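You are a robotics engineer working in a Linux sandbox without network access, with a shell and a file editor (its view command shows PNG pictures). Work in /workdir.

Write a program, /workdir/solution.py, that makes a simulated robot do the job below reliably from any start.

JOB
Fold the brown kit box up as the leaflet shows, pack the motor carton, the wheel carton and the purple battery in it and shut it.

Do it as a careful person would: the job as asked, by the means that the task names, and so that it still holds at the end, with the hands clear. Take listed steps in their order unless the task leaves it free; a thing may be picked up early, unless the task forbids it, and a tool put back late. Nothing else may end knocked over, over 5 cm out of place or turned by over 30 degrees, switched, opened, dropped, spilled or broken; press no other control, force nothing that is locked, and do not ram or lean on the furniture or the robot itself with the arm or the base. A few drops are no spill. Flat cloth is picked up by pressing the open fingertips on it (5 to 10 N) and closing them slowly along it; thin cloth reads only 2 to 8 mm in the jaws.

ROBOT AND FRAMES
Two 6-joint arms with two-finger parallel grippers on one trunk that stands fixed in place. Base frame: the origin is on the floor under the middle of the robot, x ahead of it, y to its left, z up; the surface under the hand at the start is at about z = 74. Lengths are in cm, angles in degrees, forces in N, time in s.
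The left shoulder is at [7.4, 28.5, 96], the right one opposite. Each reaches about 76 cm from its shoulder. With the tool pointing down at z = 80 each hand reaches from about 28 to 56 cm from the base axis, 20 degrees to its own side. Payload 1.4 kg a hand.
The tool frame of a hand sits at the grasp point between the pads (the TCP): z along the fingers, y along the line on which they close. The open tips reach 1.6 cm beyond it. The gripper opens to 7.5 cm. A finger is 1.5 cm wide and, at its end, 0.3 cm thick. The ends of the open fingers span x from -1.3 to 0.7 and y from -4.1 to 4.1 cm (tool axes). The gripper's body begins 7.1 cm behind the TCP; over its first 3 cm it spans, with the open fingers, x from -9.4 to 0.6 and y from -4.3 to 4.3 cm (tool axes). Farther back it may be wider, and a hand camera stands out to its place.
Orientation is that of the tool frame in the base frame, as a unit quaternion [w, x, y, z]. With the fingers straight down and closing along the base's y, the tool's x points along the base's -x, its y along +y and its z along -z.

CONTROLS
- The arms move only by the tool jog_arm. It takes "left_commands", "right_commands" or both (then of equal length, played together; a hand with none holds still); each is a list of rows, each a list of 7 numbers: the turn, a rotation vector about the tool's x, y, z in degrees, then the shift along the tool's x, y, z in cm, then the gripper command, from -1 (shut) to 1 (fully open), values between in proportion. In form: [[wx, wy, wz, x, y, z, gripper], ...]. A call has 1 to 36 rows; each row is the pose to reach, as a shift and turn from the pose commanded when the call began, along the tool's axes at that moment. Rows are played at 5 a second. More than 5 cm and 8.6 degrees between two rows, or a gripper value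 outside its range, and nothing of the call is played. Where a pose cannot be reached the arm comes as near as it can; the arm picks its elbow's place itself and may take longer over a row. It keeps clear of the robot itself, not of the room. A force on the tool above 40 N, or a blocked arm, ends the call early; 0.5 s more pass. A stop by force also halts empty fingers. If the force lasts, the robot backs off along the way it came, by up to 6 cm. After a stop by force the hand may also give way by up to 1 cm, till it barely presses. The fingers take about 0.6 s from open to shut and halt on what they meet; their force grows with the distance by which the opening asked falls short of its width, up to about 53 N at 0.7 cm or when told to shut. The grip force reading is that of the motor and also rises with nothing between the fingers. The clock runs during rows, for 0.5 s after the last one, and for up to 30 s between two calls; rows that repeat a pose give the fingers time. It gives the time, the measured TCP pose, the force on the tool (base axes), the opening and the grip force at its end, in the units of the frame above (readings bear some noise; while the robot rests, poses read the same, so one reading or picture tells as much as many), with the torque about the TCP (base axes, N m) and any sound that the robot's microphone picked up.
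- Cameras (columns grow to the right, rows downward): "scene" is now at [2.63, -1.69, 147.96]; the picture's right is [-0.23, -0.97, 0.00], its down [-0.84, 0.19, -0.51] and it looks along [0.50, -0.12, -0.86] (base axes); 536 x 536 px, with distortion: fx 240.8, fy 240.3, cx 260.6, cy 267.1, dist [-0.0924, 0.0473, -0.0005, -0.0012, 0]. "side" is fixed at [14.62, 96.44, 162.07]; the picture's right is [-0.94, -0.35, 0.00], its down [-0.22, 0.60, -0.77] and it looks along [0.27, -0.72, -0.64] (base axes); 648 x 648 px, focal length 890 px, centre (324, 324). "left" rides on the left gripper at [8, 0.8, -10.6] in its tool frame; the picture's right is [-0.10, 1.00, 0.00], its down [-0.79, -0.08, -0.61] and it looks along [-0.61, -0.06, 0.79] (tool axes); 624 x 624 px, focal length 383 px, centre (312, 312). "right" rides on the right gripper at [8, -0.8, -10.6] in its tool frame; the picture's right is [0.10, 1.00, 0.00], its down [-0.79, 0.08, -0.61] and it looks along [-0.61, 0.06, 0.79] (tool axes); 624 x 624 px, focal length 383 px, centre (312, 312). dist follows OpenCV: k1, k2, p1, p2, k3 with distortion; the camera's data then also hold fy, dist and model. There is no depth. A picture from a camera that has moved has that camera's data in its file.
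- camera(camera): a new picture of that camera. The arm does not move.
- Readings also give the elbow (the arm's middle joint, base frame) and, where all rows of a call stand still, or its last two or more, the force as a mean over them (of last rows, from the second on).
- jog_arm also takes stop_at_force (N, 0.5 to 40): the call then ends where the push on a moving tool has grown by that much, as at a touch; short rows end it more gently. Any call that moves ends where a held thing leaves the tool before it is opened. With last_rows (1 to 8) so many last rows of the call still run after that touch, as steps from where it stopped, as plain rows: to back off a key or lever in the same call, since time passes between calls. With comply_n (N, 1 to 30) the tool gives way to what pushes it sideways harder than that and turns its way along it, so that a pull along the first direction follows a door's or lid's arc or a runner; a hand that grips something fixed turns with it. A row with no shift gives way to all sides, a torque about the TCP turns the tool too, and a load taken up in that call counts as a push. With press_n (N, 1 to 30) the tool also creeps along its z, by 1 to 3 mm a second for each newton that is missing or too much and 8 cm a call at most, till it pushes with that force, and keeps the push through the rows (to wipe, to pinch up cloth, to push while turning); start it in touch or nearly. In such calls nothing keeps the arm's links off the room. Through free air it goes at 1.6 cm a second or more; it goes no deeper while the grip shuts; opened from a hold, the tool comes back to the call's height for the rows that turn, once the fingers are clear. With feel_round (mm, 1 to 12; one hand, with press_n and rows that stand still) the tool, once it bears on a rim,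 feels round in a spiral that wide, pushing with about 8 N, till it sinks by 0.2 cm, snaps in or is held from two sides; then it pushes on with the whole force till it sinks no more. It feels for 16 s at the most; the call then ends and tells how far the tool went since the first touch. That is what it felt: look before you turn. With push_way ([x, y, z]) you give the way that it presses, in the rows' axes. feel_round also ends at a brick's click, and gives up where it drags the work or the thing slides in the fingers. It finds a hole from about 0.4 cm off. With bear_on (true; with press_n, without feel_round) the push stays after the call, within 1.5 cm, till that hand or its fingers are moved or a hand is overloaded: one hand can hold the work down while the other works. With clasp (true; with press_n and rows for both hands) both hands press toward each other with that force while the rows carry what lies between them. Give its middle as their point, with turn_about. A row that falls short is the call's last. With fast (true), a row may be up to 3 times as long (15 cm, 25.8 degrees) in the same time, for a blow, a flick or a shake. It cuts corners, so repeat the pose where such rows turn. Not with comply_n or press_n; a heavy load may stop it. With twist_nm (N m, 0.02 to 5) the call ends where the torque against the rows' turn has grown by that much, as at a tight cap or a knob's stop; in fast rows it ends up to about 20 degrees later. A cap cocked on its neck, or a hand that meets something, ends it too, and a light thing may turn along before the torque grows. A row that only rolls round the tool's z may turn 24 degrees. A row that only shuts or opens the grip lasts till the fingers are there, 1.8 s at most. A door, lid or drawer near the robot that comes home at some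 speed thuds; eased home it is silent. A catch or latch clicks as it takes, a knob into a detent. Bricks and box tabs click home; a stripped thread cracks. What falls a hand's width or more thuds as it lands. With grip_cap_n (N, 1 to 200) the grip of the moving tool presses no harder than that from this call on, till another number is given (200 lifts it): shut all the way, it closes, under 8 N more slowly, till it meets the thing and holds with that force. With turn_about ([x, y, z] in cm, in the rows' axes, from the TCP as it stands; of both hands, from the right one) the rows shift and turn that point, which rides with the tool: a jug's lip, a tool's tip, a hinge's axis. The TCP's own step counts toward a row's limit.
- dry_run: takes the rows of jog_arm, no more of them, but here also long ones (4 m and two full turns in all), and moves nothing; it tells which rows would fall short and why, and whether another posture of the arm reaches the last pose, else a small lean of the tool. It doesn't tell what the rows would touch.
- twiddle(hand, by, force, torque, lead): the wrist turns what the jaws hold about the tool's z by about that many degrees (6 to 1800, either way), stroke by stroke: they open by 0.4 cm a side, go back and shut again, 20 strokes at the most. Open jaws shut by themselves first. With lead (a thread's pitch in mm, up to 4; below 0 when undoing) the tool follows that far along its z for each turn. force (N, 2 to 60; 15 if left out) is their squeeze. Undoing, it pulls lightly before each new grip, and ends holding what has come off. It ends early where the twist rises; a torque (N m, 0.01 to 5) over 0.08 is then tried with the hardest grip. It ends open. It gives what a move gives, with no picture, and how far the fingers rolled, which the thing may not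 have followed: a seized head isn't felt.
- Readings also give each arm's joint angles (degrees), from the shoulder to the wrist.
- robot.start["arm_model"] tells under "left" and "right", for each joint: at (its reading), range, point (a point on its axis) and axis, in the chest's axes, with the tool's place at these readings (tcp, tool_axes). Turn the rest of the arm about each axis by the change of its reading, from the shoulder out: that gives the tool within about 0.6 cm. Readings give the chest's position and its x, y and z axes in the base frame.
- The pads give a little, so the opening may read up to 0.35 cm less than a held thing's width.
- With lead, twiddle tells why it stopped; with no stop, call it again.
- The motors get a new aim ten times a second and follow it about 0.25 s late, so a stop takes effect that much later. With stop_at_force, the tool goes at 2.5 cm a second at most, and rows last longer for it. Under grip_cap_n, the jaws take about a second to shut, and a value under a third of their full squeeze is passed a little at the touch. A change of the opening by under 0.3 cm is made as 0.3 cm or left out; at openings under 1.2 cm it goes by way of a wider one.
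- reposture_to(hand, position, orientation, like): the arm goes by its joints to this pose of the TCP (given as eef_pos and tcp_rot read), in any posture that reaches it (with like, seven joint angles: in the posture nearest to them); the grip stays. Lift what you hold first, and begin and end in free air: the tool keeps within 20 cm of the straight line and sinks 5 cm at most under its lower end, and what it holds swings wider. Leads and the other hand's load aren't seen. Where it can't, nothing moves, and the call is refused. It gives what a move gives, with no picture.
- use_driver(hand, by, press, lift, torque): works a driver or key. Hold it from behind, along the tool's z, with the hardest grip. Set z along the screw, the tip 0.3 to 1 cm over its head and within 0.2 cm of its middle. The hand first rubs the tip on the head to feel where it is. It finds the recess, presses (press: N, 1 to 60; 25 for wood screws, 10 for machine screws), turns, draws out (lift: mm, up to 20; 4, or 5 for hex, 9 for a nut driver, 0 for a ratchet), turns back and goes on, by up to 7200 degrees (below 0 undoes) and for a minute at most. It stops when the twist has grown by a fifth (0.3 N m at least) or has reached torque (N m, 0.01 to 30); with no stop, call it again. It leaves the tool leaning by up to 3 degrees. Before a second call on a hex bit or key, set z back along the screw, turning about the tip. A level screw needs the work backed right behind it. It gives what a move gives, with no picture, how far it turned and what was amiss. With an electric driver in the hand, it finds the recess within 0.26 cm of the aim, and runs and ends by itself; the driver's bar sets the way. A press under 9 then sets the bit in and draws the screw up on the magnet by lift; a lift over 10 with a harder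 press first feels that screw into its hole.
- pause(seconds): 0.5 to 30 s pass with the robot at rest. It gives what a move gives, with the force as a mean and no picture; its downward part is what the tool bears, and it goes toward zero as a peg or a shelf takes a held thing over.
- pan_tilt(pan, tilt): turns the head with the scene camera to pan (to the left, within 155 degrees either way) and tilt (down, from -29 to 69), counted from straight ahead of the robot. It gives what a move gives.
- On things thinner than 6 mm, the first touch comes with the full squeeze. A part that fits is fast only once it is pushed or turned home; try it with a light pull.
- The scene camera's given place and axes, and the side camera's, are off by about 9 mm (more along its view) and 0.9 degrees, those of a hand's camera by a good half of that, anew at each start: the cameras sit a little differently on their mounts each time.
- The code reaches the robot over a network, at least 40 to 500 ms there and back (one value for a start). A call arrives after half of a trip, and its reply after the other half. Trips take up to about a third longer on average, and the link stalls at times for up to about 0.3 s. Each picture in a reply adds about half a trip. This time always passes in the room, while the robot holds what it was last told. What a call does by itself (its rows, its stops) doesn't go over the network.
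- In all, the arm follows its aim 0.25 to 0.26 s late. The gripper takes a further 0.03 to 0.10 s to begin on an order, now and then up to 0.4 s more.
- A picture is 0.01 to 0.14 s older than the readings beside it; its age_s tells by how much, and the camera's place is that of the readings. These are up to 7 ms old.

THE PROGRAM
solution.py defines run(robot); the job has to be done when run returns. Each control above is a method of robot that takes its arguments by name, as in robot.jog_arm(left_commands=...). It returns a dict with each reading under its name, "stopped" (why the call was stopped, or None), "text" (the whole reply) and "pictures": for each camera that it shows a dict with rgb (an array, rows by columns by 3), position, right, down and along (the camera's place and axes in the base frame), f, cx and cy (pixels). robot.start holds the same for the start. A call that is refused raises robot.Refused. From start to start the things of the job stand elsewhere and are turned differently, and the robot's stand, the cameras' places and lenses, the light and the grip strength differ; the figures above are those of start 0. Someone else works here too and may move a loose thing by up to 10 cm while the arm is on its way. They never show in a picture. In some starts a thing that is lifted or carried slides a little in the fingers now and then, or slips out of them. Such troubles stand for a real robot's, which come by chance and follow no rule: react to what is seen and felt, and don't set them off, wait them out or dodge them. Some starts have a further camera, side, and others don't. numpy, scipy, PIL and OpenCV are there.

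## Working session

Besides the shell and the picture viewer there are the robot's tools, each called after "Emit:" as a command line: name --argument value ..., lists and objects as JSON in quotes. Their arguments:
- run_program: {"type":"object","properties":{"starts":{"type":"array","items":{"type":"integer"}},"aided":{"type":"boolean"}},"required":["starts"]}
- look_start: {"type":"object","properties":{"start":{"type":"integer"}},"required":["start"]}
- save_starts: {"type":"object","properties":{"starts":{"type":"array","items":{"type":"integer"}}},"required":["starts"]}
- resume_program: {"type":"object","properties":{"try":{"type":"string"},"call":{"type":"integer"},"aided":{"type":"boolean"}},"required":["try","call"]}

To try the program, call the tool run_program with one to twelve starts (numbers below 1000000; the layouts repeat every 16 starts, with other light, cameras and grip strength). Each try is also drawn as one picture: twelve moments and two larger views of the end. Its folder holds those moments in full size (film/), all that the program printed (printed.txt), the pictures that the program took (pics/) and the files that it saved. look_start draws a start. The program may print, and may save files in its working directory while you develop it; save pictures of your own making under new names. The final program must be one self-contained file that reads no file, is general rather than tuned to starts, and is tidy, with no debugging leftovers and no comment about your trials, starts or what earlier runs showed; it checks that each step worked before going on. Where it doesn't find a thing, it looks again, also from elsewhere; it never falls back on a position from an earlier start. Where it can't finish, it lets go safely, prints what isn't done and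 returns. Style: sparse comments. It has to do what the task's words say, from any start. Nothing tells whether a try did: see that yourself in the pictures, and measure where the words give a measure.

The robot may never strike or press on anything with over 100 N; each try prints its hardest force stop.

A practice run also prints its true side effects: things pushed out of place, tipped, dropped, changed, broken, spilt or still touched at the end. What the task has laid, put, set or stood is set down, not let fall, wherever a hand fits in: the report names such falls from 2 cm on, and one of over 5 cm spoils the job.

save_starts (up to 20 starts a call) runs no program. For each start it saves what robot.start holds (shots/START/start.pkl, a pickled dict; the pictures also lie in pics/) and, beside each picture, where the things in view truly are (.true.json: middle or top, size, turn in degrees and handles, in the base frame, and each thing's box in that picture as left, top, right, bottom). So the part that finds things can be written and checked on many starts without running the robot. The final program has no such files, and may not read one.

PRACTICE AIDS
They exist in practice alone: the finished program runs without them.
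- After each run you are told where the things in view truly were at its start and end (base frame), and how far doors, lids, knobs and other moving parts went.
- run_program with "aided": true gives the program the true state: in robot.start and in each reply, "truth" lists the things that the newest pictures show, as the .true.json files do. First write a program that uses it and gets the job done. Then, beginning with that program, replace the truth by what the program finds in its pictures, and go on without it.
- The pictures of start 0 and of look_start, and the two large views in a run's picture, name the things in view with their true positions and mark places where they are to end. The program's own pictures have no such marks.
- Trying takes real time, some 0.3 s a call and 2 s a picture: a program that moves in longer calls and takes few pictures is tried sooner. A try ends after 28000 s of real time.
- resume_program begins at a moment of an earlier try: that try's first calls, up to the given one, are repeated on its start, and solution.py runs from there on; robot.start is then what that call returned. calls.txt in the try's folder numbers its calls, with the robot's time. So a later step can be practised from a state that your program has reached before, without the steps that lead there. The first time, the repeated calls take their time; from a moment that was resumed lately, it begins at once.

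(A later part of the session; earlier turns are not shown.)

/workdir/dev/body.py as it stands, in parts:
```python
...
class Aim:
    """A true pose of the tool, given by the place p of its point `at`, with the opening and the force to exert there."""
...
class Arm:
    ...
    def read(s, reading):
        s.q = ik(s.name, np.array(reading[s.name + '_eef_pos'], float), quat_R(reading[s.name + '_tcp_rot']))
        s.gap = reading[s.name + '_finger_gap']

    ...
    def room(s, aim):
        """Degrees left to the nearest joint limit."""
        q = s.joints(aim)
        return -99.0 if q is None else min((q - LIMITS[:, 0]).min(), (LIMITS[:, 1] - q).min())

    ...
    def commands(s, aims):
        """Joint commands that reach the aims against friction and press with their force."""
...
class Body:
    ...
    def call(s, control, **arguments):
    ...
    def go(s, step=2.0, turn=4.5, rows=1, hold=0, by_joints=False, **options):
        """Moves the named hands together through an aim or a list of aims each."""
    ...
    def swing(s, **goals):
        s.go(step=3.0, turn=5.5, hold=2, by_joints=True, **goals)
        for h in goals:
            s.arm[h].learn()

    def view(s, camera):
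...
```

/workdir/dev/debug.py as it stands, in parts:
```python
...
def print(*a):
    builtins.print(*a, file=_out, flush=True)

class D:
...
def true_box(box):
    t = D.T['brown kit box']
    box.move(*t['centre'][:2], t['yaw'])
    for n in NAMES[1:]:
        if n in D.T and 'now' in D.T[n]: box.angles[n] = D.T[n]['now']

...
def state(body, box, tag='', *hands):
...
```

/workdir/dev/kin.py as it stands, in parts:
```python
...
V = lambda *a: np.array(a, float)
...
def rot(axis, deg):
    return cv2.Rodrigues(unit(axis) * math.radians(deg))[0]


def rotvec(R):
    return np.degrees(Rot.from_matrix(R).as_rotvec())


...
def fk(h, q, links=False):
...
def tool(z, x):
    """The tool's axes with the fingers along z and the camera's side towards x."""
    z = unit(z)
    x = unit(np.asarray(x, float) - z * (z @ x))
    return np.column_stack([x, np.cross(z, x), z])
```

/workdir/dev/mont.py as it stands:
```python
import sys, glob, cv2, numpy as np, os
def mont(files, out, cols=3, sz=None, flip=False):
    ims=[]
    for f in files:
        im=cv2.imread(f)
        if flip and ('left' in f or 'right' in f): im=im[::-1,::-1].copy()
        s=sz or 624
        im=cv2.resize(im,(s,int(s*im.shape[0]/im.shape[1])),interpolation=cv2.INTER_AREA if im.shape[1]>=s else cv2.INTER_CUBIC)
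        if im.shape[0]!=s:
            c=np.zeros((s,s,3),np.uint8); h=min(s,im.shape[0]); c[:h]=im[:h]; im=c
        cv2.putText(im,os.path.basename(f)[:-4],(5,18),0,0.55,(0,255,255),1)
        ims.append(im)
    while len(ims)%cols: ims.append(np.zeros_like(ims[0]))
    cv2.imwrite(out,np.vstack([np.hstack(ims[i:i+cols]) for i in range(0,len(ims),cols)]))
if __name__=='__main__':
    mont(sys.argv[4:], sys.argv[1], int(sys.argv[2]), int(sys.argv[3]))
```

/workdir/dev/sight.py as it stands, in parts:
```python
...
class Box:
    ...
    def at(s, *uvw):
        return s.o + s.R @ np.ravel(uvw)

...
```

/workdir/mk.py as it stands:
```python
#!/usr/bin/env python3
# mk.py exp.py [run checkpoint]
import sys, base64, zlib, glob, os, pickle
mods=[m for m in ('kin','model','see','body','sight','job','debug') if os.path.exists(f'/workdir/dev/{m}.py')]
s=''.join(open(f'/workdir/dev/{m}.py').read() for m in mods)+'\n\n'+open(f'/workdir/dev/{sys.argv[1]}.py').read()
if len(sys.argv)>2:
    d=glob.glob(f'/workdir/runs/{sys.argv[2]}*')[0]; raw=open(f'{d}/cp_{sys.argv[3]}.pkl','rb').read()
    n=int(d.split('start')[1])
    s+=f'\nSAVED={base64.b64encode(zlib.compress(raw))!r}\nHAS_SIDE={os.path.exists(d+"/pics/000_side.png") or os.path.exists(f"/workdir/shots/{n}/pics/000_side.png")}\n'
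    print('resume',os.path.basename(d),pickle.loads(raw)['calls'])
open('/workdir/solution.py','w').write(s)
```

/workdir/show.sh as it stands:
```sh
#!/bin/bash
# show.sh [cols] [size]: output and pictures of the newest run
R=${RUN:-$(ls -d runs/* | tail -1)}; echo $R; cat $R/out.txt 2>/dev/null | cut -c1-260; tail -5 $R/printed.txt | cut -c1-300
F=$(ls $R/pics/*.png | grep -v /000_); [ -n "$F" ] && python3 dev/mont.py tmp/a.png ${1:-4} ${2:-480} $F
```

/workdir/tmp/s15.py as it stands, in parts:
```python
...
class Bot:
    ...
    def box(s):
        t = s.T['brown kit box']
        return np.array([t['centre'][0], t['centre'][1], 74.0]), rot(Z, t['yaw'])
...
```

```bash
cd /workdir && cat > dev/e14.py <<'E'
def exp(body, box):
    RR = lambda f: box.R @ rot(Y, f) @ tool(V(0, 0.6, -1), -Y)
    def I(u, w, f, g, F=0):
        return Aim(box.at(-u, 0, w), RR(f), g, (0, 0, -F), V(0, -g / 2, 1.6))
    P = 20
    body.swing(right=I(7.1, 8, -4, 7.5))
    body.view('side')
    body.go(right=[I(7.1, 1.5, -4, 7.5), I(7.1, 0.3, -4, 7.5), I(7.1, 0.3, -4, 7.5, P)], hold=1, step=0.7); state(body, box, 'down', 'right')
    body.view('right'); body.view('side')
    z = 0.3
    for a in (0, 5, 10, 20, 30, 45, 60, 75, 90):
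        ui = 7.4 + 0.8 * a / 60
        d = V(9.15 + 4.8 * np.cos(np.radians(a)) - ui, 4.8 * np.sin(np.radians(a)))
        s = 0.5
        g = np.sqrt(d @ d - s * s); f = np.degrees(np.arctan2(d[1], d[0]) - np.arctan2(s, g))
        if body.arm['right'].room(I(ui, z, f, g, P)) < 2: print('limit', a); break
        body.go(right=I(7.1, z, f, g, P), turn=2, hold=1); state(body, box, f'a {a} f {f:.0f} g {g:.1f}', 'right')
    body.view('right'); body.view('side')
    body.go(right=[I(7.1, z, f, 7.5, 10), I(7.1, z, 0, 7.5, 10)], hold=2); state(body, box, 'released')
    body.go(right=[I(7.1, 8, 0, 7.5)], hold=2); state(body, box, 'released')
    body.call('pause', seconds=10); state(body, box, 'after 10 s')
    body.view('side')
E
./mk.py e14 020_start3 cal && python3 dev/mock.py 3 && cat tmp/out.txt | cut -c1-150
```

```text
resume 020_start3 29
["FAILED the right hand cannot reach [31.2  9.8 74.3] ['exp:787', 'go:498', 'play:503']\n"] 22
[32 10s] down: box 0.0 0.0 0.1 y0 t0 |  | r -7.1,-0.0,0.3 e -0.0,-0.0,0.0 F -0,-0,-20 g 7.5/0
[35 11s] a 0 f -4 g 6.5: box 0.0 0.0 0.1 y0 t0 |  | r -7.1,-0.0,0.3 e -0.0,-0.0,0.0 F 0,0,-20 g 6.5/0
[36 12s] a 5 f -1 g 6.5: box 0.0 0.0 0.1 y0 t0 |  | r -7.1,-0.0,0.3 e -0.0,-0.0,0.0 F -0,-0,-20 g 6.5/0
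[37 13s] a 10 f 3 g 6.4: box 0.0 0.0 0.1 y0 t0 |  | r -7.1,0.0,0.3 e 0.0,0.0,0.0 F -0,-0,-20 g 6.4/0
[38 15s] a 20 f 11 g 6.2: box 0.0 0.0 0.1 y0 t0 |  | r -7.1,-0.0,0.3 e -0.0,-0.0,0.0 F 0,0,-20 g 6.2/0
[39 17s] a 30 f 19 g 6.0: box 0.0 0.0 0.1 y0 t0 |  | r -7.1,0.0,0.3 e 0.0,0.0,0.0 F 0,-0,-20 g 6.0/0
[40 19s] a 45 f 32 g 5.6: box 0.0 0.0 0.1 y0 t0 |  | r -7.1,-0.0,0.3 e -0.0,-0.0,0.0 F 0,0,-20 g 5.6/0
[41 22s] a 60 f 46 g 5.3: box 0.0 0.0 0.1 y0 t0 |  | r -7.1,-0.0,0.3 e 0.0,-0.0,-0.0 F -0,-0,-20 g 5.3/0
limit 75
FAILED the right hand cannot reach [31.2  9.8 74.3] ['exp:787', 'go:498', 'play:503']
[43 22s] at failure: box 0.0 0.0 0.1 y0 t0 |  | l -9.4,32.4,24.0 e -0.2,0.0,-0.0 F 0,-0,2 g 7.5/0 | r -7.1,-0.0,0.3 e 0.0,-0.0,-0.0 F -0,-0,-20 g 5.3/
```

```bash
cd /workdir && python3 - <<'E'
s=open('dev/e14.py').read()
s=s.replace("45, 60, 75, 90)","45, 60)")
s=s[:s.index("    body.view('right'); body.view('side')\n    body.go(right=[I(7.1, z, f, 7.5, 10)")]+'''    body.view('right'); body.view('side')
    body.go(right=[I(7.5, z, 20, 4.3, P), I(8, z, 0, 3.0, P)], turn=2.5, hold=1); state(body, box, 'upright', 'right')
    body.go(right=[I(8.8, z, 0, 0.5, P)], rows=8, hold=2); state(body, box, 'pinched', 'right')
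    body.view('side')
    for g in (2, 3.5, 5, 7.5):
        body.go(right=[I(8.8, z, 0, g, 10)], rows=3, hold=1); state(body, box, 'opening', 'right')
    body.go(right=[I(8.8, 8, 0, 7.5)], hold=2); state(body, box, 'released')
    body.call('pause', seconds=10); state(body, box, 'after 10 s')
    body.view('side')
'''
open('dev/e14.py','w').write(s)
E
./mk.py e14 020_start3 cal && python3 dev/mock.py 3
```

```text
resume 020_start3 29
mock ok 37
```

Emit:
resume_program --try "020_start3" --call 29 --aided true

```text
start 3: the program ran to its end; ended at 97 s after 4 calls; force stops 0; side effects: kit box is still touched; picture: runs/021_start3/film.png
truly, at the start (base frame, cm): brown kit box middle [38.3, 10.3, 74.1], turned 4.0 degrees; motor carton middle [39.7, -20.1, 75.9], turned 8.0 degrees; brown kit box inside top [38.3, 10.5, 74.3], turned 4.0 degrees; wheel carton middle [40.4, -27.6, 75.6], turned 8.0 degrees; purple battery middle [41.2, -35.0, 75.2], turned 3.0 degrees; brown kit box left front ear middle [27.5, -1.6, 74.1], turned to -0.0 degrees (shut 90.0, open 0.0); brown kit box left side middle [26.8, 9.6, 74.1], turned to 0.0 degrees (shut 90.0, open 0.0); blue parts tray middle [40.4, -27.6, 74.6], turned 6.0 degrees; brown kit box front wall middle [39.0, -0.7, 74.1], turned to -0.0 degrees (shut 90.0, open 0.0); brown kit box wall top middle [39.1, -3.5, 74.1], turned to -0.0 degrees (shut 90.0, open 0.0); brown kit box inner wall middle [39.3, -6.1, 74.1], turned to 0.0 degrees (shut 90.0, open 0.0); brown kit box left back ear middle [26.1, 20.6, 74.1], turned to 0.0 degrees (shut 90.0, open 0.0); brown kit box back wall middle [37.6, 21.4, 74.1], turned to -0.0 degrees (shut 90.0, open 0.0); brown kit box right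 front ear middle [50.5, -0.2, 74.1], turned to -0.0 degrees (shut 90.0, open 0.0); brown kit box right side middle [49.8, 11.1, 74.1], turned to 0.0 degrees (shut 90.0, open 0.0); brown kit box left lid wing middle [26.4, 31.6, 74.1], turned to 0.0 degrees (shut 90.0, open 0.0)
truly, at the end (base frame, cm): brown kit box middle [38.3, 10.3, 74.1], turned 4.0 degrees; motor carton middle [39.7, -20.1, 75.9], turned 8.0 degrees; brown kit box inside top [38.3, 10.5, 74.3], turned 4.0 degrees; wheel carton middle [40.4, -27.6, 75.6], turned 8.0 degrees; purple battery middle [41.2, -35.0, 75.2], turned 3.0 degrees; brown kit box left side middle [26.8, 9.6, 74.1], turned to 0.0 degrees (shut 90.0, open 0.0); brown kit box left front ear middle [27.5, -1.6, 74.1], turned to 0.0 degrees (shut 90.0, open 0.0); brown kit box left back ear middle [26.1, 20.6, 74.1], turned to 0.0 degrees (shut 90.0, open 0.0); brown kit box front wall middle [39.0, -0.7, 74.1], turned to 0.0 degrees (shut 90.0, open 0.0); brown kit box wall top middle [39.1, -3.5, 74.1], turned to 0.0 degrees (shut 90.0, open 0.0); brown kit box back wall middle [37.6, 21.4, 74.1], turned to 0.0 degrees (shut 90.0, open 0.0); brown kit box inner wall middle [39.3, -6.1, 74.1], turned to 0.0 degrees (shut 90.0, open 0.0); brown kit box right side middle [49.8, 11.1, 74.1], turned to 0.0 degrees (shut 90.0, open 0.0); brown kit box left lid wing middle [26.4, 31.6, 74.1], turned to 0.0 degrees (shut 90.0, open 0.0); brown kit box right front ear middle [50.5, -0.2, 74.1], turned to -0.0 degrees (shut 90.0, open 0.0); brown kit box lid middle [37.0, 31.9, 74.1], turned to 0.0 degrees (shut 90.0, open 0.0)
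truly, parts that move: brown kit box left front ear turns from 90 (shut) to 0 (open) degrees: -0 at the start, -0 to -0 on the way, 0 at the end; brown kit box left side turns from 90 (shut) to 0 (open) degrees: 0 at the start, 0 to 0 on the way, 0 at the end; brown kit box front wall turns from 90 (shut) to 0 (open) degrees: -0 at the start, -0 to -0 on the way, 0 at the end; brown kit box wall top turns from 90 (shut) to 0 (open) degrees: -0 at the start, -0 to -0 on the way, 0 at the end; brown kit box inner wall turns from 90 (shut) to 0 (open) degrees: 0 at the start, 0 to 0 on the way, 0 at the end; brown kit box left back ear turns from 90 (shut) to 0 (open) degrees: 0 at the start, 0 to 0 on the way, 0 at the end; brown kit box back wall turns from 90 (shut) to 0 (open) degrees: -0 at the start, -0 to -0 on the way, 0 at the end; brown kit box right front ear turns from 90 (shut) to 0 (open) degrees: -0 at the start, -0 to -0 on the way, -0 at the end
```

```bash
cd /workdir && ./show.sh 4 480
```

```text
runs/021_start3
   !! 32 right hand out of reach, approached as far as the arm can: row 19 (row 19: the arm would meet the robot's body; short by 1.6 cm and 3.0 degrees)
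FAILED a move fell short ['exp:776', 'go:498', 'play:522']
[32 97s] at failure: box 0.0 0.0 0.1 y0 t0 |  | l -9.5,32.4,24.0 e -0.3,0.0,0.0 F 0,-0,2 g 7.5/0 | r -11.7,-0.3,-0.2 e 0.0,0.0,0.0 F -0,0,-0 g 7.5/0
```

View /workdir/tmp/a.png

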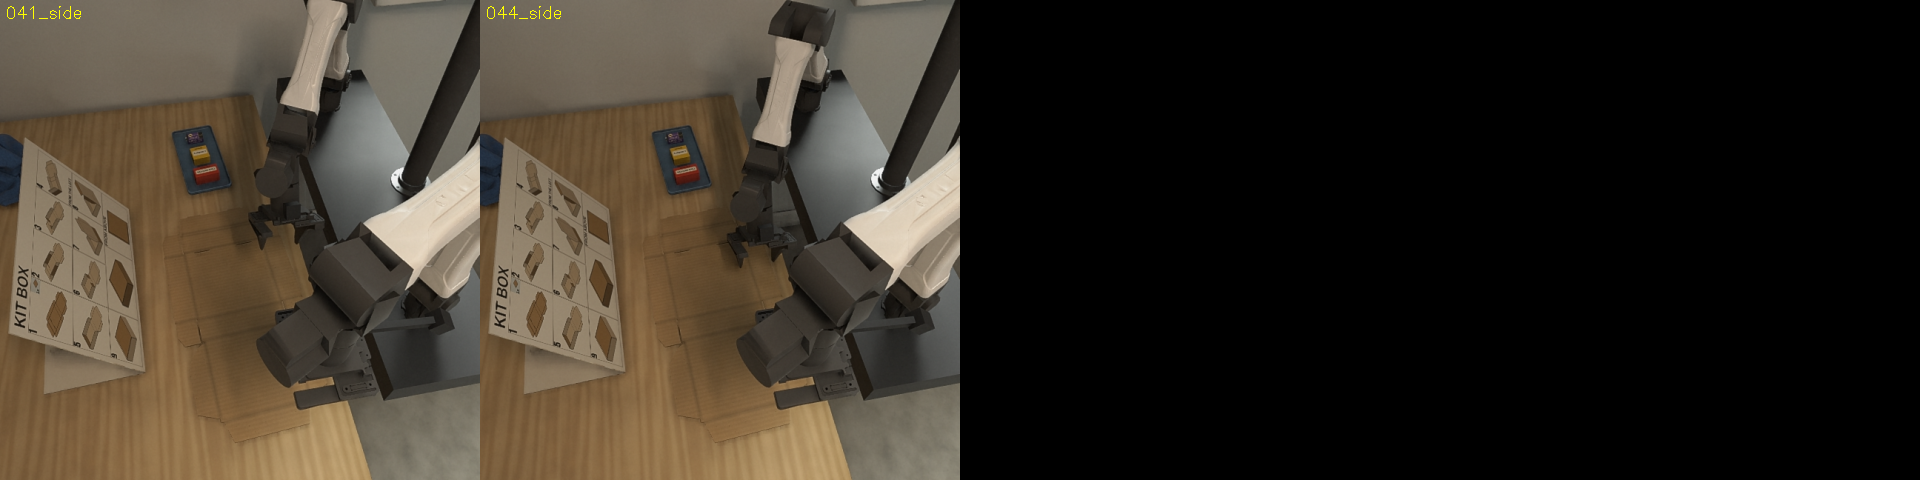

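```bash
cd /workdir && cat > dev/e14.py <<'E'
def exp(body, box):
    RR = lambda f: box.R @ rot(Y, -f) @ tool(V(0, -0.35, -1), Y)
    def I(u, w, f, g, F=0):
        return Aim(box.at(u, 1, w), RR(f), g, (0, 0, -F), V(0, -g / 2, 1.6))
    P = 20
    st = lambda t: state(body, box, t, 'left')
    body.swing(left=I(7.1, 6, -3, 7.5))
    body.go(left=[I(7.1, 1.5, -3, 7.5), I(7.1, 0.3, -3, 7.5)], hold=1, step=0.7); st('touch')
    body.view('left')
    body.go(left=[I(7.1, 0.3, -3, 7.5, P)], hold=1, step=0.7); st('down')
    body.view('left'); body.view('side')
    z = 0.3
    for a in (0, 5, 10, 20, 30, 45, 60, 75, 90):
        ui = 7.4 + 0.8 * a / 90
        d = V(9.15 + 4.8 * np.cos(np.radians(a)) - ui, 4.8 * np.sin(np.radians(a)))
        s = 0.4
        g = np.sqrt(d @ d - s * s); f = np.degrees(np.arctan2(d[1], d[0]) - np.arctan2(s, g))
        if body.arm['left'].room(I(ui, z, f, g, P)) < 2: print('limit', a); break
        body.go(left=I(7.1, z, f, g, P), turn=2, hold=1); st(f'a {a} f {f:.0f} g {g:.1f}')
        if a == 30: body.view('left'); body.view('side')
    body.view('left'); body.view('side')
    body.go(left=[I(7.1, z, 50, 7.5, 15), I(7.1, z, 0, 7.5, 10)], hold=2); st('released')
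    body.go(left=[I(7.1, 8, 0, 7.5)], hold=2); st('released')
    body.call('pause', seconds=10); st('after 10 s')
    body.view('side')
E
./mk.py e14 020_start3 cal && python3 dev/mock.py 3; grep limit tmp/out.txt
```

```text
resume 020_start3 29
mock ok 30
limit 90
```

Emit:
resume_program --try "020_start3" --call 29 --aided true

```text
start 3: the program ran to its end; ended at 110 s after 15 calls; force stops 0; side effects: kit box is still touched; picture: runs/022_start3/film.png
truly, at the start (base frame, cm): brown kit box middle [38.3, 10.3, 74.1], turned 4.0 degrees; motor carton middle [39.7, -20.1, 75.9], turned 8.0 degrees; brown kit box inside top [38.3, 10.5, 74.3], turned 4.0 degrees; wheel carton middle [40.4, -27.6, 75.6], turned 8.0 degrees; purple battery middle [41.2, -35.0, 75.2], turned 3.0 degrees; brown kit box left front ear middle [27.5, -1.6, 74.1], turned to -0.0 degrees (shut 90.0, open 0.0); brown kit box left side middle [26.8, 9.6, 74.1], turned to 0.0 degrees (shut 90.0, open 0.0); blue parts tray middle [40.4, -27.6, 74.6], turned 6.0 degrees; brown kit box front wall middle [39.0, -0.7, 74.1], turned to -0.0 degrees (shut 90.0, open 0.0); brown kit box wall top middle [39.1, -3.5, 74.1], turned to -0.0 degrees (shut 90.0, open 0.0); brown kit box inner wall middle [39.3, -6.1, 74.1], turned to 0.0 degrees (shut 90.0, open 0.0); brown kit box left back ear middle [26.1, 20.6, 74.1], turned to 0.0 degrees (shut 90.0, open 0.0); brown kit box back wall middle [37.6, 21.4, 74.1], turned to -0.0 degrees (shut 90.0, open 0.0); brown kit box right front ear middle [50.5, -0.2, 74.1], turned to -0.0 degrees (shut 90.0, open 0.0); brown kit box right side middle [49.8, 11.1, 74.1], turned to 0.0 degrees (shut 90.0, open 0.0);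 brown kit box left lid wing middle [26.4, 31.6, 74.1], turned to 0.0 degrees (shut 90.0, open 0.0)
truly, at the end (base frame, cm): brown kit box middle [38.6, 10.3, 74.1], turned 4.0 degrees; motor carton middle [39.7, -20.1, 75.9], turned 8.0 degrees; brown kit box inside top [38.6, 10.5, 74.3], turned 4.0 degrees; wheel carton middle [40.4, -27.6, 75.6], turned 8.0 degrees; purple battery middle [41.2, -35.0, 75.2], turned 3.0 degrees; brown kit box right side middle [50.1, 11.1, 74.3], turned to 2.6 degrees (shut 90.0, open 0.0); brown kit box right back ear middle [49.4, 22.1, 74.3], turned to 0.3 degrees (shut 90.0, open 0.0); brown kit box right front ear middle [50.8, -0.1, 74.3], turned to 0.0 degrees (shut 90.0, open 0.0); brown kit box back wall middle [37.8, 21.4, 74.2], turned to 0.1 degrees (shut 90.0, open 0.0); brown kit box front wall middle [39.3, -0.7, 74.2], turned to 0.1 degrees (shut 90.0, open 0.0); brown kit box wall top middle [39.5, -3.4, 74.2], turned to -0.0 degrees (shut 90.0, open 0.0); brown kit box inner wall middle [39.7, -6.1, 74.2], turned to -0.0 degrees (shut 90.0, open 0.0); brown kit box left side middle [27.0, 9.6, 74.2], turned to 0.0 degrees (shut 90.0, open 0.0); brown kit box right lid wing middle [47.7, 32.9, 74.2], turned to 0.0 degrees (shut 90.0, open 0.0); box leaflet middle [68.8, 8.3, 87.3], turned -87.0 degrees; brown kit box lid middle [37.2, 31.9, 74.2], turned to -0.1 degrees (shut 90.0, open 0.0)
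truly, parts that move: brown kit box left front ear turns from 90 (shut) to 0 (open) degrees: -0 at the start, -0 to -0 on the way, -0 at the end; brown kit box left side turns from 90 (shut) to 0 (open) degrees: 0 at the start, 0 to 0 on the way, 0 at the end; brown kit box front wall turns from 90 (shut) to 0 (open) degrees: -0 at the start, -0 to 0.1 on the way, 0.1 at the end; brown kit box wall top turns from 90 (shut) to 0 (open) degrees: -0 at the start, -0 to -0 on the way, -0 at the end; brown kit box inner wall turns from 90 (shut) to 0 (open) degrees: 0 at the start, 0 to 0 on the way, -0 at the end; brown kit box left back ear turns from 90 (shut) to 0 (open) degrees: 0 at the start, 0 to 0 on the way, 0 at the end; brown kit box back wall turns from 90 (shut) to 0 (open) degrees: -0 at the start, -0 to 0.1 on the way, 0.1 at the end; brown kit box right front ear turns from 90 (shut) to 0 (open) degrees: -0 at the start, -0 to -0 on the way, 0 at the end
```

```bash
cd /workdir && ./show.sh 4 480
```

```text
runs/022_start3
[31 94s] touch: box 0.0 0.0 0.1 y0 t0 |  | l 7.1,0.8,0.5 e 0.0,-0.2,0.2 F 0,0,-1 g 7.5/0
[33 97s] down: box 0.0 0.0 0.1 y0 t0 |  | l 7.1,1.0,0.1 e 0.0,0.0,-0.2 F 0,1,-17 g 7.4/0
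[36 100s] a 0 f -4 g 6.5: box 0.2 -0.0 0.1 y0 t0 |  | l 7.5,0.9,0.2 e 0.4,-0.1,-0.1 F 0,0,-19 g 6.7/9
[37 101s] a 5 f 0 g 6.5: box 0.2 -0.0 0.1 y0 t0 | RS 5 | l 7.5,0.8,0.2 e 0.4,-0.2,-0.1 F -0,-0,-20 g 6.7/8
[38 102s] a 10 f 4 g 6.4: box 0.2 -0.0 0.1 y0 t0 | RS 10 | l 7.5,0.8,0.2 e 0.4,-0.2,-0.1 F -0,-0,-20 g 6.6/11
[39 104s] a 20 f 11 g 6.3: box 0.2 -0.0 0.1 y0 t0 | RS 3 | l 7.3,0.9,0.2 e 0.2,-0.1,-0.1 F -1,0,-19 g 6.2/0
[40 106s] a 30 f 19 g 6.1: box 0.2 -0.0 0.1 y0 t0 | RS 3 | l 7.1,1.0,0.1 e -0.0,-0.0,-0.2 F -1,0,-18 g 6.2/0
   !! 43 stopped in row 8 (left hand): the arm was blocked (hand on something outside); the commanded pose is now the measured one
FAILED stopped in row 8 (left hand): the arm was blocked (hand on something outside); the commanded pose is now the measured one ['exp:787', 'go:498', 'play:522']
[43 110s] at failure: box 0.3 -0.0 0.1 y0 t0 | RS 3 | l 10.0,0.7,2.1 e 0.0,0.0,0.0 F -1,0,1 g 5.9/0 | r -14.5,-51.5,24.1 e 0.0,0.0,0.1 F -0,-0,-1 g 7.5/0
```

View /workdir/tmp/a.png

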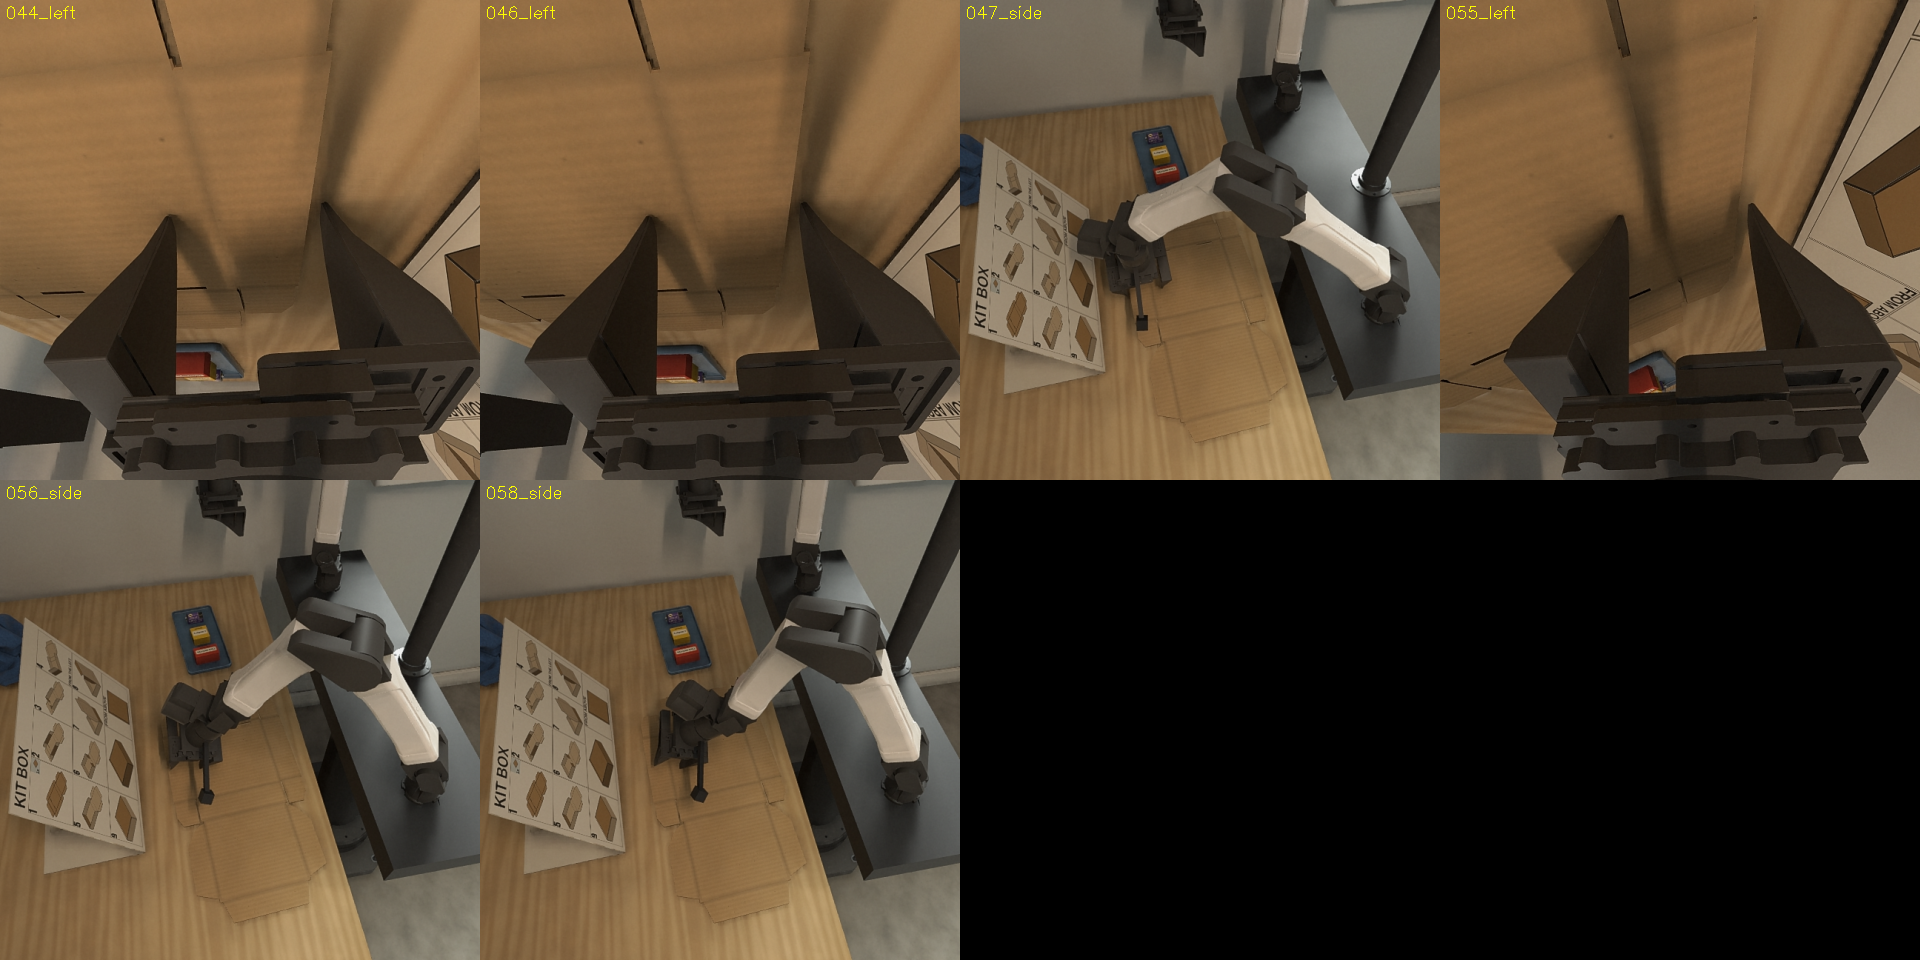

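```bash
cd /workdir && cat > dev/e14.py <<'E'
def exp(body, box):
    RR = lambda f: box.R @ rot(Y, -f) @ tool(V(0, -0.35, -1), Y)
    def I(u, w, f, g, F=0):
        return Aim(box.at(u, 1, w), RR(f), g, (0, 0, -F), V(0, -g / 2, 1.6))
    P = 14
    arm = body.arm['left']
    st = lambda t: state(body, box, t, 'left')
    for F in (14, 20):
        a = I(7, .3, 25, 6, F); c = arm.commands([a])[0][0]; p, R = fk('left', c + arm.offset); print(F, p - a.tcp, rotvec(R @ a.R.T))
    body.swing(left=I(7.1, 6, -3, 7.5))
    body.view('side')
    for attempt in range(4):
        true_box(box)
        body.go(left=[I(7.1, 1.5, -4, 7.5), I(7.1, 0.3, -4, 7.5), I(7.1, 0.3, -4, 7.5, P)], hold=1, step=0.7); st('down')
        z = 0.3
        for a in (box.angles['right side'], 12, 20, 30, 45, 60, 75):
            ui = 7.4 + 0.8 * a / 90
            d = V(9.15 + 4.8 * np.cos(np.radians(a)) - ui, 4.8 * np.sin(np.radians(a)))
            s = 0.35 + 0.1 * box.angles['right side'] + 0.005 * a
            g = np.sqrt(d @ d - s * s); f = np.degrees(np.arctan2(d[1], d[0]) - np.arctan2(s, g))
            body.go(left=I(7.1, z, f, g, P), turn=2, hold=1); st(f'a {a:.0f} f {f:.0f} g {g:.1f}')
            if D.T['right side']['now'] < a - 10: break
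        if a >= 45: body.view('left'); body.view('side')
        body.go(left=[I(7.1, z, f * .6, 7.5, 12), I(7.1, z, -4, 7.5, 10), I(7.1, 2, -4, 7.5)], hold=2); st('released')
        if a == 75: break
    body.go(left=[I(7.1, 8, 0, 7.5)], hold=2); st('released')
    body.call('pause', seconds=10); st('after 10 s')
    body.view('side')
E
./mk.py e14 020_start3 cal && python3 dev/mock.py 3; head -2 tmp/out.txt
```

```text
resume 020_start3 29
mock ok 40
14 [-6.52  2.6  -5.78] [ 5.24 14.2  -0.72]
20 [-9.29  3.86 -7.37] [ 7.57 19.84 -0.43]
```

Emit:
resume_program --try "020_start3" --call 29 --aided true

```text
start 3: the program ran to its end; ended at 141 s after 21 calls; force stops 0; side effects: none; picture: runs/023_start3/film.png
truly, at the start (base frame, cm): brown kit box middle [38.3, 10.3, 74.1], turned 4.0 degrees; motor carton middle [39.7, -20.1, 75.9], turned 8.0 degrees; brown kit box inside top [38.3, 10.5, 74.3], turned 4.0 degrees; wheel carton middle [40.4, -27.6, 75.6], turned 8.0 degrees; purple battery middle [41.2, -35.0, 75.2], turned 3.0 degrees; brown kit box left front ear middle [27.5, -1.6, 74.1], turned to -0.0 degrees (shut 90.0, open 0.0); brown kit box left side middle [26.8, 9.6, 74.1], turned to 0.0 degrees (shut 90.0, open 0.0); blue parts tray middle [40.4, -27.6, 74.6], turned 6.0 degrees; brown kit box front wall middle [39.0, -0.7, 74.1], turned to -0.0 degrees (shut 90.0, open 0.0); brown kit box wall top middle [39.1, -3.5, 74.1], turned to -0.0 degrees (shut 90.0, open 0.0); brown kit box inner wall middle [39.3, -6.1, 74.1], turned to 0.0 degrees (shut 90.0, open 0.0); brown kit box left back ear middle [26.1, 20.6, 74.1], turned to 0.0 degrees (shut 90.0, open 0.0); brown kit box back wall middle [37.6, 21.4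, 74.1], turned to -0.0 degrees (shut 90.0, open 0.0); brown kit box right front ear middle [50.5, -0.2, 74.1], turned to -0.0 degrees (shut 90.0, open 0.0); brown kit box right side middle [49.8, 11.1, 74.1], turned to 0.0 degrees (shut 90.0, open 0.0); brown kit box left lid wing middle [26.4, 31.6, 74.1], turned to 0.0 degrees (shut 90.0, open 0.0)
truly, at the end (base frame, cm): brown kit box middle [38.4, 10.4, 74.2], turned 4.0 degrees; motor carton middle [39.7, -20.1, 75.9], turned 8.0 degrees; brown kit box inside top [38.4, 10.5, 74.3], turned 4.0 degrees; wheel carton middle [40.4, -27.6, 75.6], turned 8.0 degrees; purple battery middle [41.2, -35.0, 75.2], turned 3.0 degrees; brown kit box right side middle [50.0, 11.1, 74.2], turned to 0.1 degrees (shut 90.0, open 0.0); brown kit box right back ear middle [49.2, 22.1, 74.2], turned to 0.1 degrees (shut 90.0, open 0.0); brown kit box right front ear middle [50.7, -0.1, 74.2], turned to -0.0 degrees (shut 90.0, open 0.0); brown kit box back wall middle [37.7, 21.4, 74.2], turned to -0.0 degrees (shut 90.0, open 0.0); brown kit box front wall middle [39.2, -0.7, 74.2], turned to 0.1 degrees (shut 90.0, open 0.0); box leaflet middle [68.8, 8.3, 87.3], turned -87.0 degrees; brown kit box wall top middle [39.3, -3.4, 74.2], turned to -0.0 degrees (shut 90.0, open 0.0); brown kit box right lid wing middle [47.5, 33.0, 74.2], turned to 0.0 degrees (shut 90.0, open 0.0); brown kit box inner wall middle [39.5, -6.1, 74.2], turned to -0.0 degrees (shut 90.0, open 0.0); brown kit box lid middle [37.0, 31.9, 74.1], turned to 0.0 degrees (shut 90.0, open 0.0); brown kit box left side middle [26.9, 9.6, 74.2], turned to 0.0 degrees (shut 90.0, open 0.0)
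truly, parts that move: brown kit box left front ear turns from 90 (shut) to 0 (open) degrees: -0 at the start, -0 to -0 on the way, -0 at the end; brown kit box left side turns from 90 (shut) to 0 (open) degrees: 0 at the start, 0 to 0 on the way, 0 at the end; brown kit box front wall turns from 90 (shut) to 0 (open) degrees: -0 at the start, -0 to 0.1 on the way, 0.1 at the end; brown kit box wall top turns from 90 (shut) to 0 (open) degrees: -0 at the start, -0 to -0 on the way, -0 at the end; brown kit box inner wall turns from 90 (shut) to 0 (open) degrees: 0 at the start, 0 to 0 on the way, -0 at the end; brown kit box left back ear turns from 90 (shut) to 0 (open) degrees: 0 at the start, 0 to 0 on the way, 0 at the end; brown kit box back wall turns from 90 (shut) to 0 (open) degrees: -0 at the start, -0 to 0.3 on the way, -0 at the end; brown kit box right front ear turns from 90 (shut) to 0 (open) degrees: -0 at the start, -0 to -0 on the way, -0 at the end
```

```bash
cd /workdir && ./show.sh 4 480
```

```text
runs/023_start3
14 [-6.52  2.6  -5.78] [ 5.24 14.2  -0.72]
20 [-9.29  3.86 -7.37] [ 7.57 19.84 -0.43]
[32 96s] down: box 0.0 0.0 0.1 y0 t0 |  | l 7.1,1.0,0.4 e -0.0,0.0,0.1 F 0,0,-13 g 7.5/0
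[33 97s] a 0 f -3 g 6.5: box 0.0 0.0 0.1 y0 t0 |  | l 7.9,0.8,0.3 e 0.8,-0.2,-0.0 F -0,0,-14 g 6.6/0
[34 99s] a 12 f 5 g 6.4: box 0.0 0.0 0.1 y0 t0 |  | l 7.9,0.8,0.3 e 0.8,-0.2,-0.0 F -1,-0,-15 g 6.5/0
[35 102s] released: box 0.0 0.0 0.1 y0 t0 |  | l 7.0,1.0,1.5 e -0.1,0.0,-0.5 F -0,-0,0 g 7.5/0
[36 104s] down: box 0.0 0.0 0.1 y0 t0 |  | l 7.3,1.0,0.4 e 0.2,0.0,0.1 F 0,0,-13 g 7.5/0
[37 106s] a 0 f -3 g 6.5: box 0.1 -0.0 0.1 y0 t0 |  | l 8.0,0.8,0.3 e 0.9,-0.2,-0.0 F -1,-0,-14 g 6.5/0
[38 108s] a 12 f 5 g 6.4: box 0.1 -0.0 0.1 y0 t0 |  | l 8.0,0.8,0.3 e 0.9,-0.2,0.0 F -1,-0,-13 g 6.5/0
[39 110s] released: box 0.0 0.1 0.2 y0 t0 |  | l 7.0,1.1,1.4 e -0.1,0.1,-0.6 F -0,-0,1 g 7.5/0
[40 113s] down: box 0.0 0.0 0.2 y0 t0 |  | l 7.3,1.0,0.4 e 0.2,0.0,0.1 F 0,0,-13 g 7.5/0
[41 114s] a 0 f -3 g 6.5: box 0.2 -0.1 0.1 y0 t0 |  | l 8.1,0.8,0.3 e 1.0,-0.2,-0.0 F -1,-0,-14 g 6.5/0
[42 116s] a 12 f 5 g 6.4: box 0.2 -0.1 0.1 y0 t0 |  | l 8.1,0.8,0.3 e 1.0,-0.2,-0.0 F -1,-0,-15 g 6.5/0
[43 119s] released: box 0.1 -0.0 0.1 y0 t0 |  | l 6.9,1.1,1.4 e -0.2,0.1,-0.6 F 0,-0,1 g 7.5/0
[44 122s] down: box 0.0 0.0 0.1 y0 t0 |  | l 7.3,1.1,0.3 e 0.2,0.1,0.0 F -0,-0,-14 g 7.5/0
[45 123s] a 0 f -3 g 6.5: box 0.1 -0.1 0.1 y0 t0 |  | l 8.0,0.9,0.3 e 0.9,-0.1,-0.0 F -1,-0,-15 g 6.5/0
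[46 125s] a 12 f 5 g 6.4: box 0.1 -0.1 0.1 y0 t0 |  | l 8.0,0.9,0.3 e 0.9,-0.1,-0.0 F -1,-0,-14 g 6.5/0
[47 128s] released: box 0.0 0.0 0.2 y0 t0 |  | l 7.1,1.1,1.5 e 0.0,0.1,-0.5 F -0,-0,0 g 7.5/0
[48 130s] released: box 0.0 0.0 0.2 y0 t0 |  | l 7.1,1.4,7.5 e 0.0,0.4,-0.5 F -0,-1,0 g 7.5/0
[49 140s] after 10 s: box 0.0 0.0 0.2 y0 t0 |  | l 7.1,1.3,7.5 e -0.0,0.3,-0.5 F -0,-1,0 g 7.5/0
```

```bash
cd /workdir && cat > dev/e14.py <<'E'
def exp(body, box):
    RR = lambda f: box.R @ rot(Y, -f) @ tool(V(0, -0.3, -1), Y)
    def I(u, w, f, g, F=0, side=0):
        return Aim(box.at(u, 1, w), RR(f), g, box.R @ V(-side, 0, -F), V(0, -g / 2, 1.6))
    P = 14
    arm = body.arm['left']
    st = lambda t: state(body, box, t, 'left')
    body.swing(left=I(7.1, 6, -3, 7.5))
    body.view('side')
    for attempt in range(4):
        true_box(box)
        a0 = box.angles['right side']
        body.go(left=[I(6.9, 1.5, -3, 7.5), I(6.9, 0.3, -3, 7.5), I(6.9, 0.3, -3, 7.5, 8)], hold=1, step=0.7); st('down')
        g = 7.0
        while g > 5.5:
            body.go(left=I(6.9, 0.3, -3, g, P, 5), hold=1); st('close')
            if D.last['left_gripper_force'] > 4: break
            g -= 0.3
        u0 = 13.95 - arm.gap
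        path = []
        top = (35, 60, 75, 75)[attempt]
        for a in np.arange(a0 + 5, top + 1, 5):
            ui = u0 + 0.25 + 0.6 * a / 90
            d = V(9.15 + 4.8 * np.cos(np.radians(a)) - ui, 4.8 * np.sin(np.radians(a)))
            s = 0.35 + 0.085 * a0
            g = np.sqrt(d @ d - s * s); f = np.degrees(np.arctan2(d[1], d[0]) - np.arctan2(s, g))
            path.append(I(u0, 0.3, f, g, P))
        body.go(left=path, turn=6); st(f'a {a:.0f} f {f:.0f} g {g:.1f}')
        if D.T['right side']['now'] > 40: body.view('left'); body.view('side')
        body.go(left=[I(u0, .3, f * .6, 7.5, 12), I(u0, .3, -4, 7.5, 10), I(7.1, 2, -4, 7.5)], hold=2); st('released')
    body.go(left=[I(7.1, 8, 0, 7.5)], hold=2); st('released')
    body.call('pause', seconds=10); st('after 10 s')
    body.view('side')
E
./mk.py e14 020_start3 cal && python3 dev/mock.py 3
```

```text
resume 020_start3 29
["FAILED the left hand cannot reach [46.7 11.9 74.3] ['exp:796', 'go:498', 'play:503']\n"] 48
```

```bash
cd /workdir && sed -i 's/^            path.append(I(u0, 0.3, f, g, P))/            if arm.room(I(u0, 0.3, f, g, P)) < 3: break\n            path.append(I(u0, 0.3, f, g, P))/' dev/e14.py && ./mk.py e14 020_start3 cal && python3 dev/mock.py 3
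```

```text
resume 020_start3 29
mock ok 77
```

Emit:
resume_program --try "020_start3" --call 29 --aided true

```text
start 3: the program ran to its end; ended at 161 s after 26 calls; force stops 0; side effects: none; picture: runs/024_start3/film.png
truly, at the start (base frame, cm): brown kit box middle [38.3, 10.3, 74.1], turned 4.0 degrees; motor carton middle [39.7, -20.1, 75.9], turned 8.0 degrees; brown kit box inside top [38.3, 10.5, 74.3], turned 4.0 degrees; wheel carton middle [40.4, -27.6, 75.6], turned 8.0 degrees; purple battery middle [41.2, -35.0, 75.2], turned 3.0 degrees; brown kit box left front ear middle [27.5, -1.6, 74.1], turned to -0.0 degrees (shut 90.0, open 0.0); brown kit box left side middle [26.8, 9.6, 74.1], turned to 0.0 degrees (shut 90.0, open 0.0); blue parts tray middle [40.4, -27.6, 74.6], turned 6.0 degrees; brown kit box front wall middle [39.0, -0.7, 74.1], turned to -0.0 degrees (shut 90.0, open 0.0); brown kit box wall top middle [39.1, -3.5, 74.1], turned to -0.0 degrees (shut 90.0, open 0.0); brown kit box inner wall middle [39.3, -6.1, 74.1], turned to 0.0 degrees (shut 90.0, open 0.0); brown kit box left back ear middle [26.1, 20.6, 74.1], turned to 0.0 degrees (shut 90.0, open 0.0); brown kit box back wall middle [37.6, 21.4, 74.1], turned to -0.0 degrees (shut 90.0, open 0.0); brown kit box right front ear middle [50.5, -0.2, 74.1], turned to -0.0 degrees (shut 90.0, open 0.0); brown kit box right side middle [49.8, 11.1, 74.1], turned to 0.0 degrees (shut 90.0, open 0.0); brown kit box left lid wing middle [26.4, 31.6, 74.1], turned to 0.0 degrees (shut 90.0, open 0.0)
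truly, at the end (base frame, cm): brown kit box middle [37.7, 10.4, 74.1], turned 3.0 degrees; motor carton middle [39.7, -20.1, 75.9], turned 8.0 degrees; brown kit box inside top [37.7, 10.6, 74.3], turned 3.0 degrees; wheel carton middle [40.4, -27.6, 75.6], turned 8.0 degrees; purple battery middle [41.2, -35.0, 75.2], turned 3.0 degrees; brown kit box right side middle [49.1, 11.1, 75.0], turned to 21.2 degrees (shut 90.0, open 0.0); brown kit box right back ear middle [48.4, 22.1, 75.0], turned to 0.1 degrees (shut 90.0, open 0.0); brown kit box right front ear middle [49.8, -0.2, 75.0], turned to 0.0 degrees (shut 90.0, open 0.0); brown kit box back wall middle [37.1, 21.5, 74.2], turned to 0.1 degrees (shut 90.0, open 0.0); brown kit box front wall middle [38.4, -0.7, 74.2], turned to 0.1 degrees (shut 90.0, open 0.0); box leaflet middle [68.8, 8.3, 87.3], turned -87.0 degrees; brown kit box wall top middle [38.5, -3.4, 74.2], turned to -0.0 degrees (shut 90.0, open 0.0); brown kit box right lid wing middle [47.0, 32.9, 74.2], turned to 0.0 degrees (shut 90.0, open 0.0); brown kit box inner wall middle [38.7, -6.1, 74.2], turned to -0.0 degrees (shut 90.0, open 0.0); brown kit box lid middle [36.4, 32.0, 74.2], turned to -0.1 degrees (shut 90.0, open 0.0); brown kit box left side middle [26.2, 9.7, 74.2], turned to 0.1 degrees (shut 90.0, open 0.0)
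truly, parts that move: brown kit box left front ear turns from 90 (shut) to 0 (open) degrees: -0 at the start, -0 to -0 on the way, -0 at the end; brown kit box left side turns from 90 (shut) to 0 (open) degrees: 0 at the start, 0 to 0.1 on the way, 0.1 at the end; brown kit box front wall turns from 90 (shut) to 0 (open) degrees: -0 at the start, -0 to 0.1 on the way, 0.1 at the end; brown kit box wall top turns from 90 (shut) to 0 (open) degrees: -0 at the start, -0 to -0 on the way, -0 at the end; brown kit box inner wall turns from 90 (shut) to 0 (open) degrees: 0 at the start, 0 to 0 on the way, -0 at the end; brown kit box left back ear turns from 90 (shut) to 0 (open) degrees: 0 at the start, 0 to 0.1 on the way, 0.1 at the end; brown kit box back wall turns from 90 (shut) to 0 (open) degrees: -0 at the start, -0 to 0.1 on the way, 0.1 at the end; brown kit box right front ear turns from 90 (shut) to 0 (open) degrees: -0 at the start, -0 to -0 on the way, 0 at the end
```

```bash
cd /workdir && ./show.sh 4 480
```

```text
runs/024_start3
[32 96s] down: box 0.0 0.0 0.1 y0 t0 |  | l 6.7,0.8,0.4 e -0.2,-0.2,0.1 F 0,0,-7 g 7.5/0
[33 97s] close: box 0.0 0.0 0.1 y0 t0 |  | l 6.8,0.6,0.3 e -0.1,-0.4,-0.0 F -4,1,-13 g 7.0/1
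[34 98s] close: box 0.1 -0.0 0.1 y0 t0 |  | l 6.9,0.6,0.3 e -0.0,-0.4,-0.0 F -5,1,-12 g 6.8/6
[35 101s] a 35 f 23 g 6.1: box 0.1 -0.0 0.1 y0 t0 |  | l 7.2,0.7,0.3 e 0.1,-0.3,-0.0 F -1,0,-12 g 6.2/0
[36 104s] released: box 0.1 -0.0 0.1 y0 t0 |  | l 6.9,1.0,1.4 e -0.2,0.0,-0.6 F 0,-0,1 g 7.5/0
[37 107s] down: box 0.0 0.1 0.2 y0 t0 |  | l 6.6,1.4,0.5 e -0.3,0.4,0.2 F 0,-0,-9 g 7.5/0
[38 109s] close: box 0.0 0.1 0.1 y0 t0 |  | l 6.5,1.2,0.2 e -0.4,0.2,-0.1 F -4,1,-10 g 7.2/0
[39 110s] close: box -0.2 0.1 0.1 y0 t0 |  | l 6.7,1.2,0.2 e -0.2,0.2,-0.1 F -4,1,-11 g 6.7/3
[40 111s] close: box -0.2 0.1 0.1 y0 t0 |  | l 6.8,1.2,0.2 e -0.1,0.2,-0.1 F -5,1,-12 g 6.6/11
[41 115s] a 60 f 46 g 5.5: box -0.1 0.1 0.1 y0 t0 | RS 1 | l 6.9,1.3,0.0 e -0.4,0.3,-0.3 F 3,-1,-18 g 5.4/0
[42 119s] released: box -0.1 0.1 0.1 y0 t0 | RS 1 | l 6.6,1.2,1.2 e -0.5,0.2,-0.8 F 0,-0,1 g 7.5/0
[43 122s] down: box -0.1 0.0 0.1 y0 t0 |  | l 6.6,1.3,0.4 e -0.3,0.3,0.1 F 1,0,-9 g 7.4/0
[44 124s] close: box -0.1 0.0 0.1 y0 t0 |  | l 6.5,1.1,0.3 e -0.4,0.1,-0.0 F -4,1,-12 g 7.1/0
[45 125s] close: box -0.1 0.0 0.1 y0 t0 |  | l 6.7,1.1,0.2 e -0.2,0.1,-0.1 F -4,1,-12 g 6.9/8
[46 129s] a 76 f 57 g 5.3: box -0.2 0.0 0.1 y0 t0 | RS 12 | l 6.7,1.3,-0.1 e -0.4,0.3,-0.4 F 2,-0,-15 g 5.4/0
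[47 134s] released: box -0.1 0.0 0.1 y0 t0 | RS 12 | l 6.9,1.1,1.4 e -0.2,0.1,-0.6 F -0,-0,-0 g 7.5/0
[48 136s] down: box 0.0 0.0 0.1 y0 t0 | RS 12 | l 6.6,1.4,0.4 e -0.3,0.4,0.1 F 1,-0,-8 g 7.4/0
[49 138s] close: box 0.0 0.0 0.1 y0 t0 | RS 12 | l 6.6,1.2,0.3 e -0.3,0.2,-0.0 F -4,1,-12 g 7.0/0
[50 139s] close: box 0.0 0.0 0.1 y0 t0 | RS 12 | l 6.7,1.2,0.2 e -0.2,0.2,-0.1 F -5,1,-11 g 6.8/5
[51 143s] a 72 f 44 g 5.2: box -0.5 0.0 0.1 y-1 t0 | RS 21 | l 7.0,1.2,0.1 e -0.1,0.2,-0.2 F -0,0,-14 g 5.2/0
[52 147s] released: box -0.5 0.0 0.1 y-1 t0 | RS 21 | l 6.7,1.2,1.2 e -0.4,0.2,-0.8 F 0,-0,2 g 7.5/0
[53 149s] released: box -0.5 0.0 0.1 y-1 t0 | RS 21 | l 7.2,1.2,7.7 e 0.1,0.2,-0.3 F -0,-0,0 g 7.5/0
[54 160s] after 10 s: box -0.5 0.0 0.1 y-1 t0 | RS 21 | l 7.1,1.2,7.7 e 0.0,0.2,-0.3 F -0,-0,1 g 7.5/0
```

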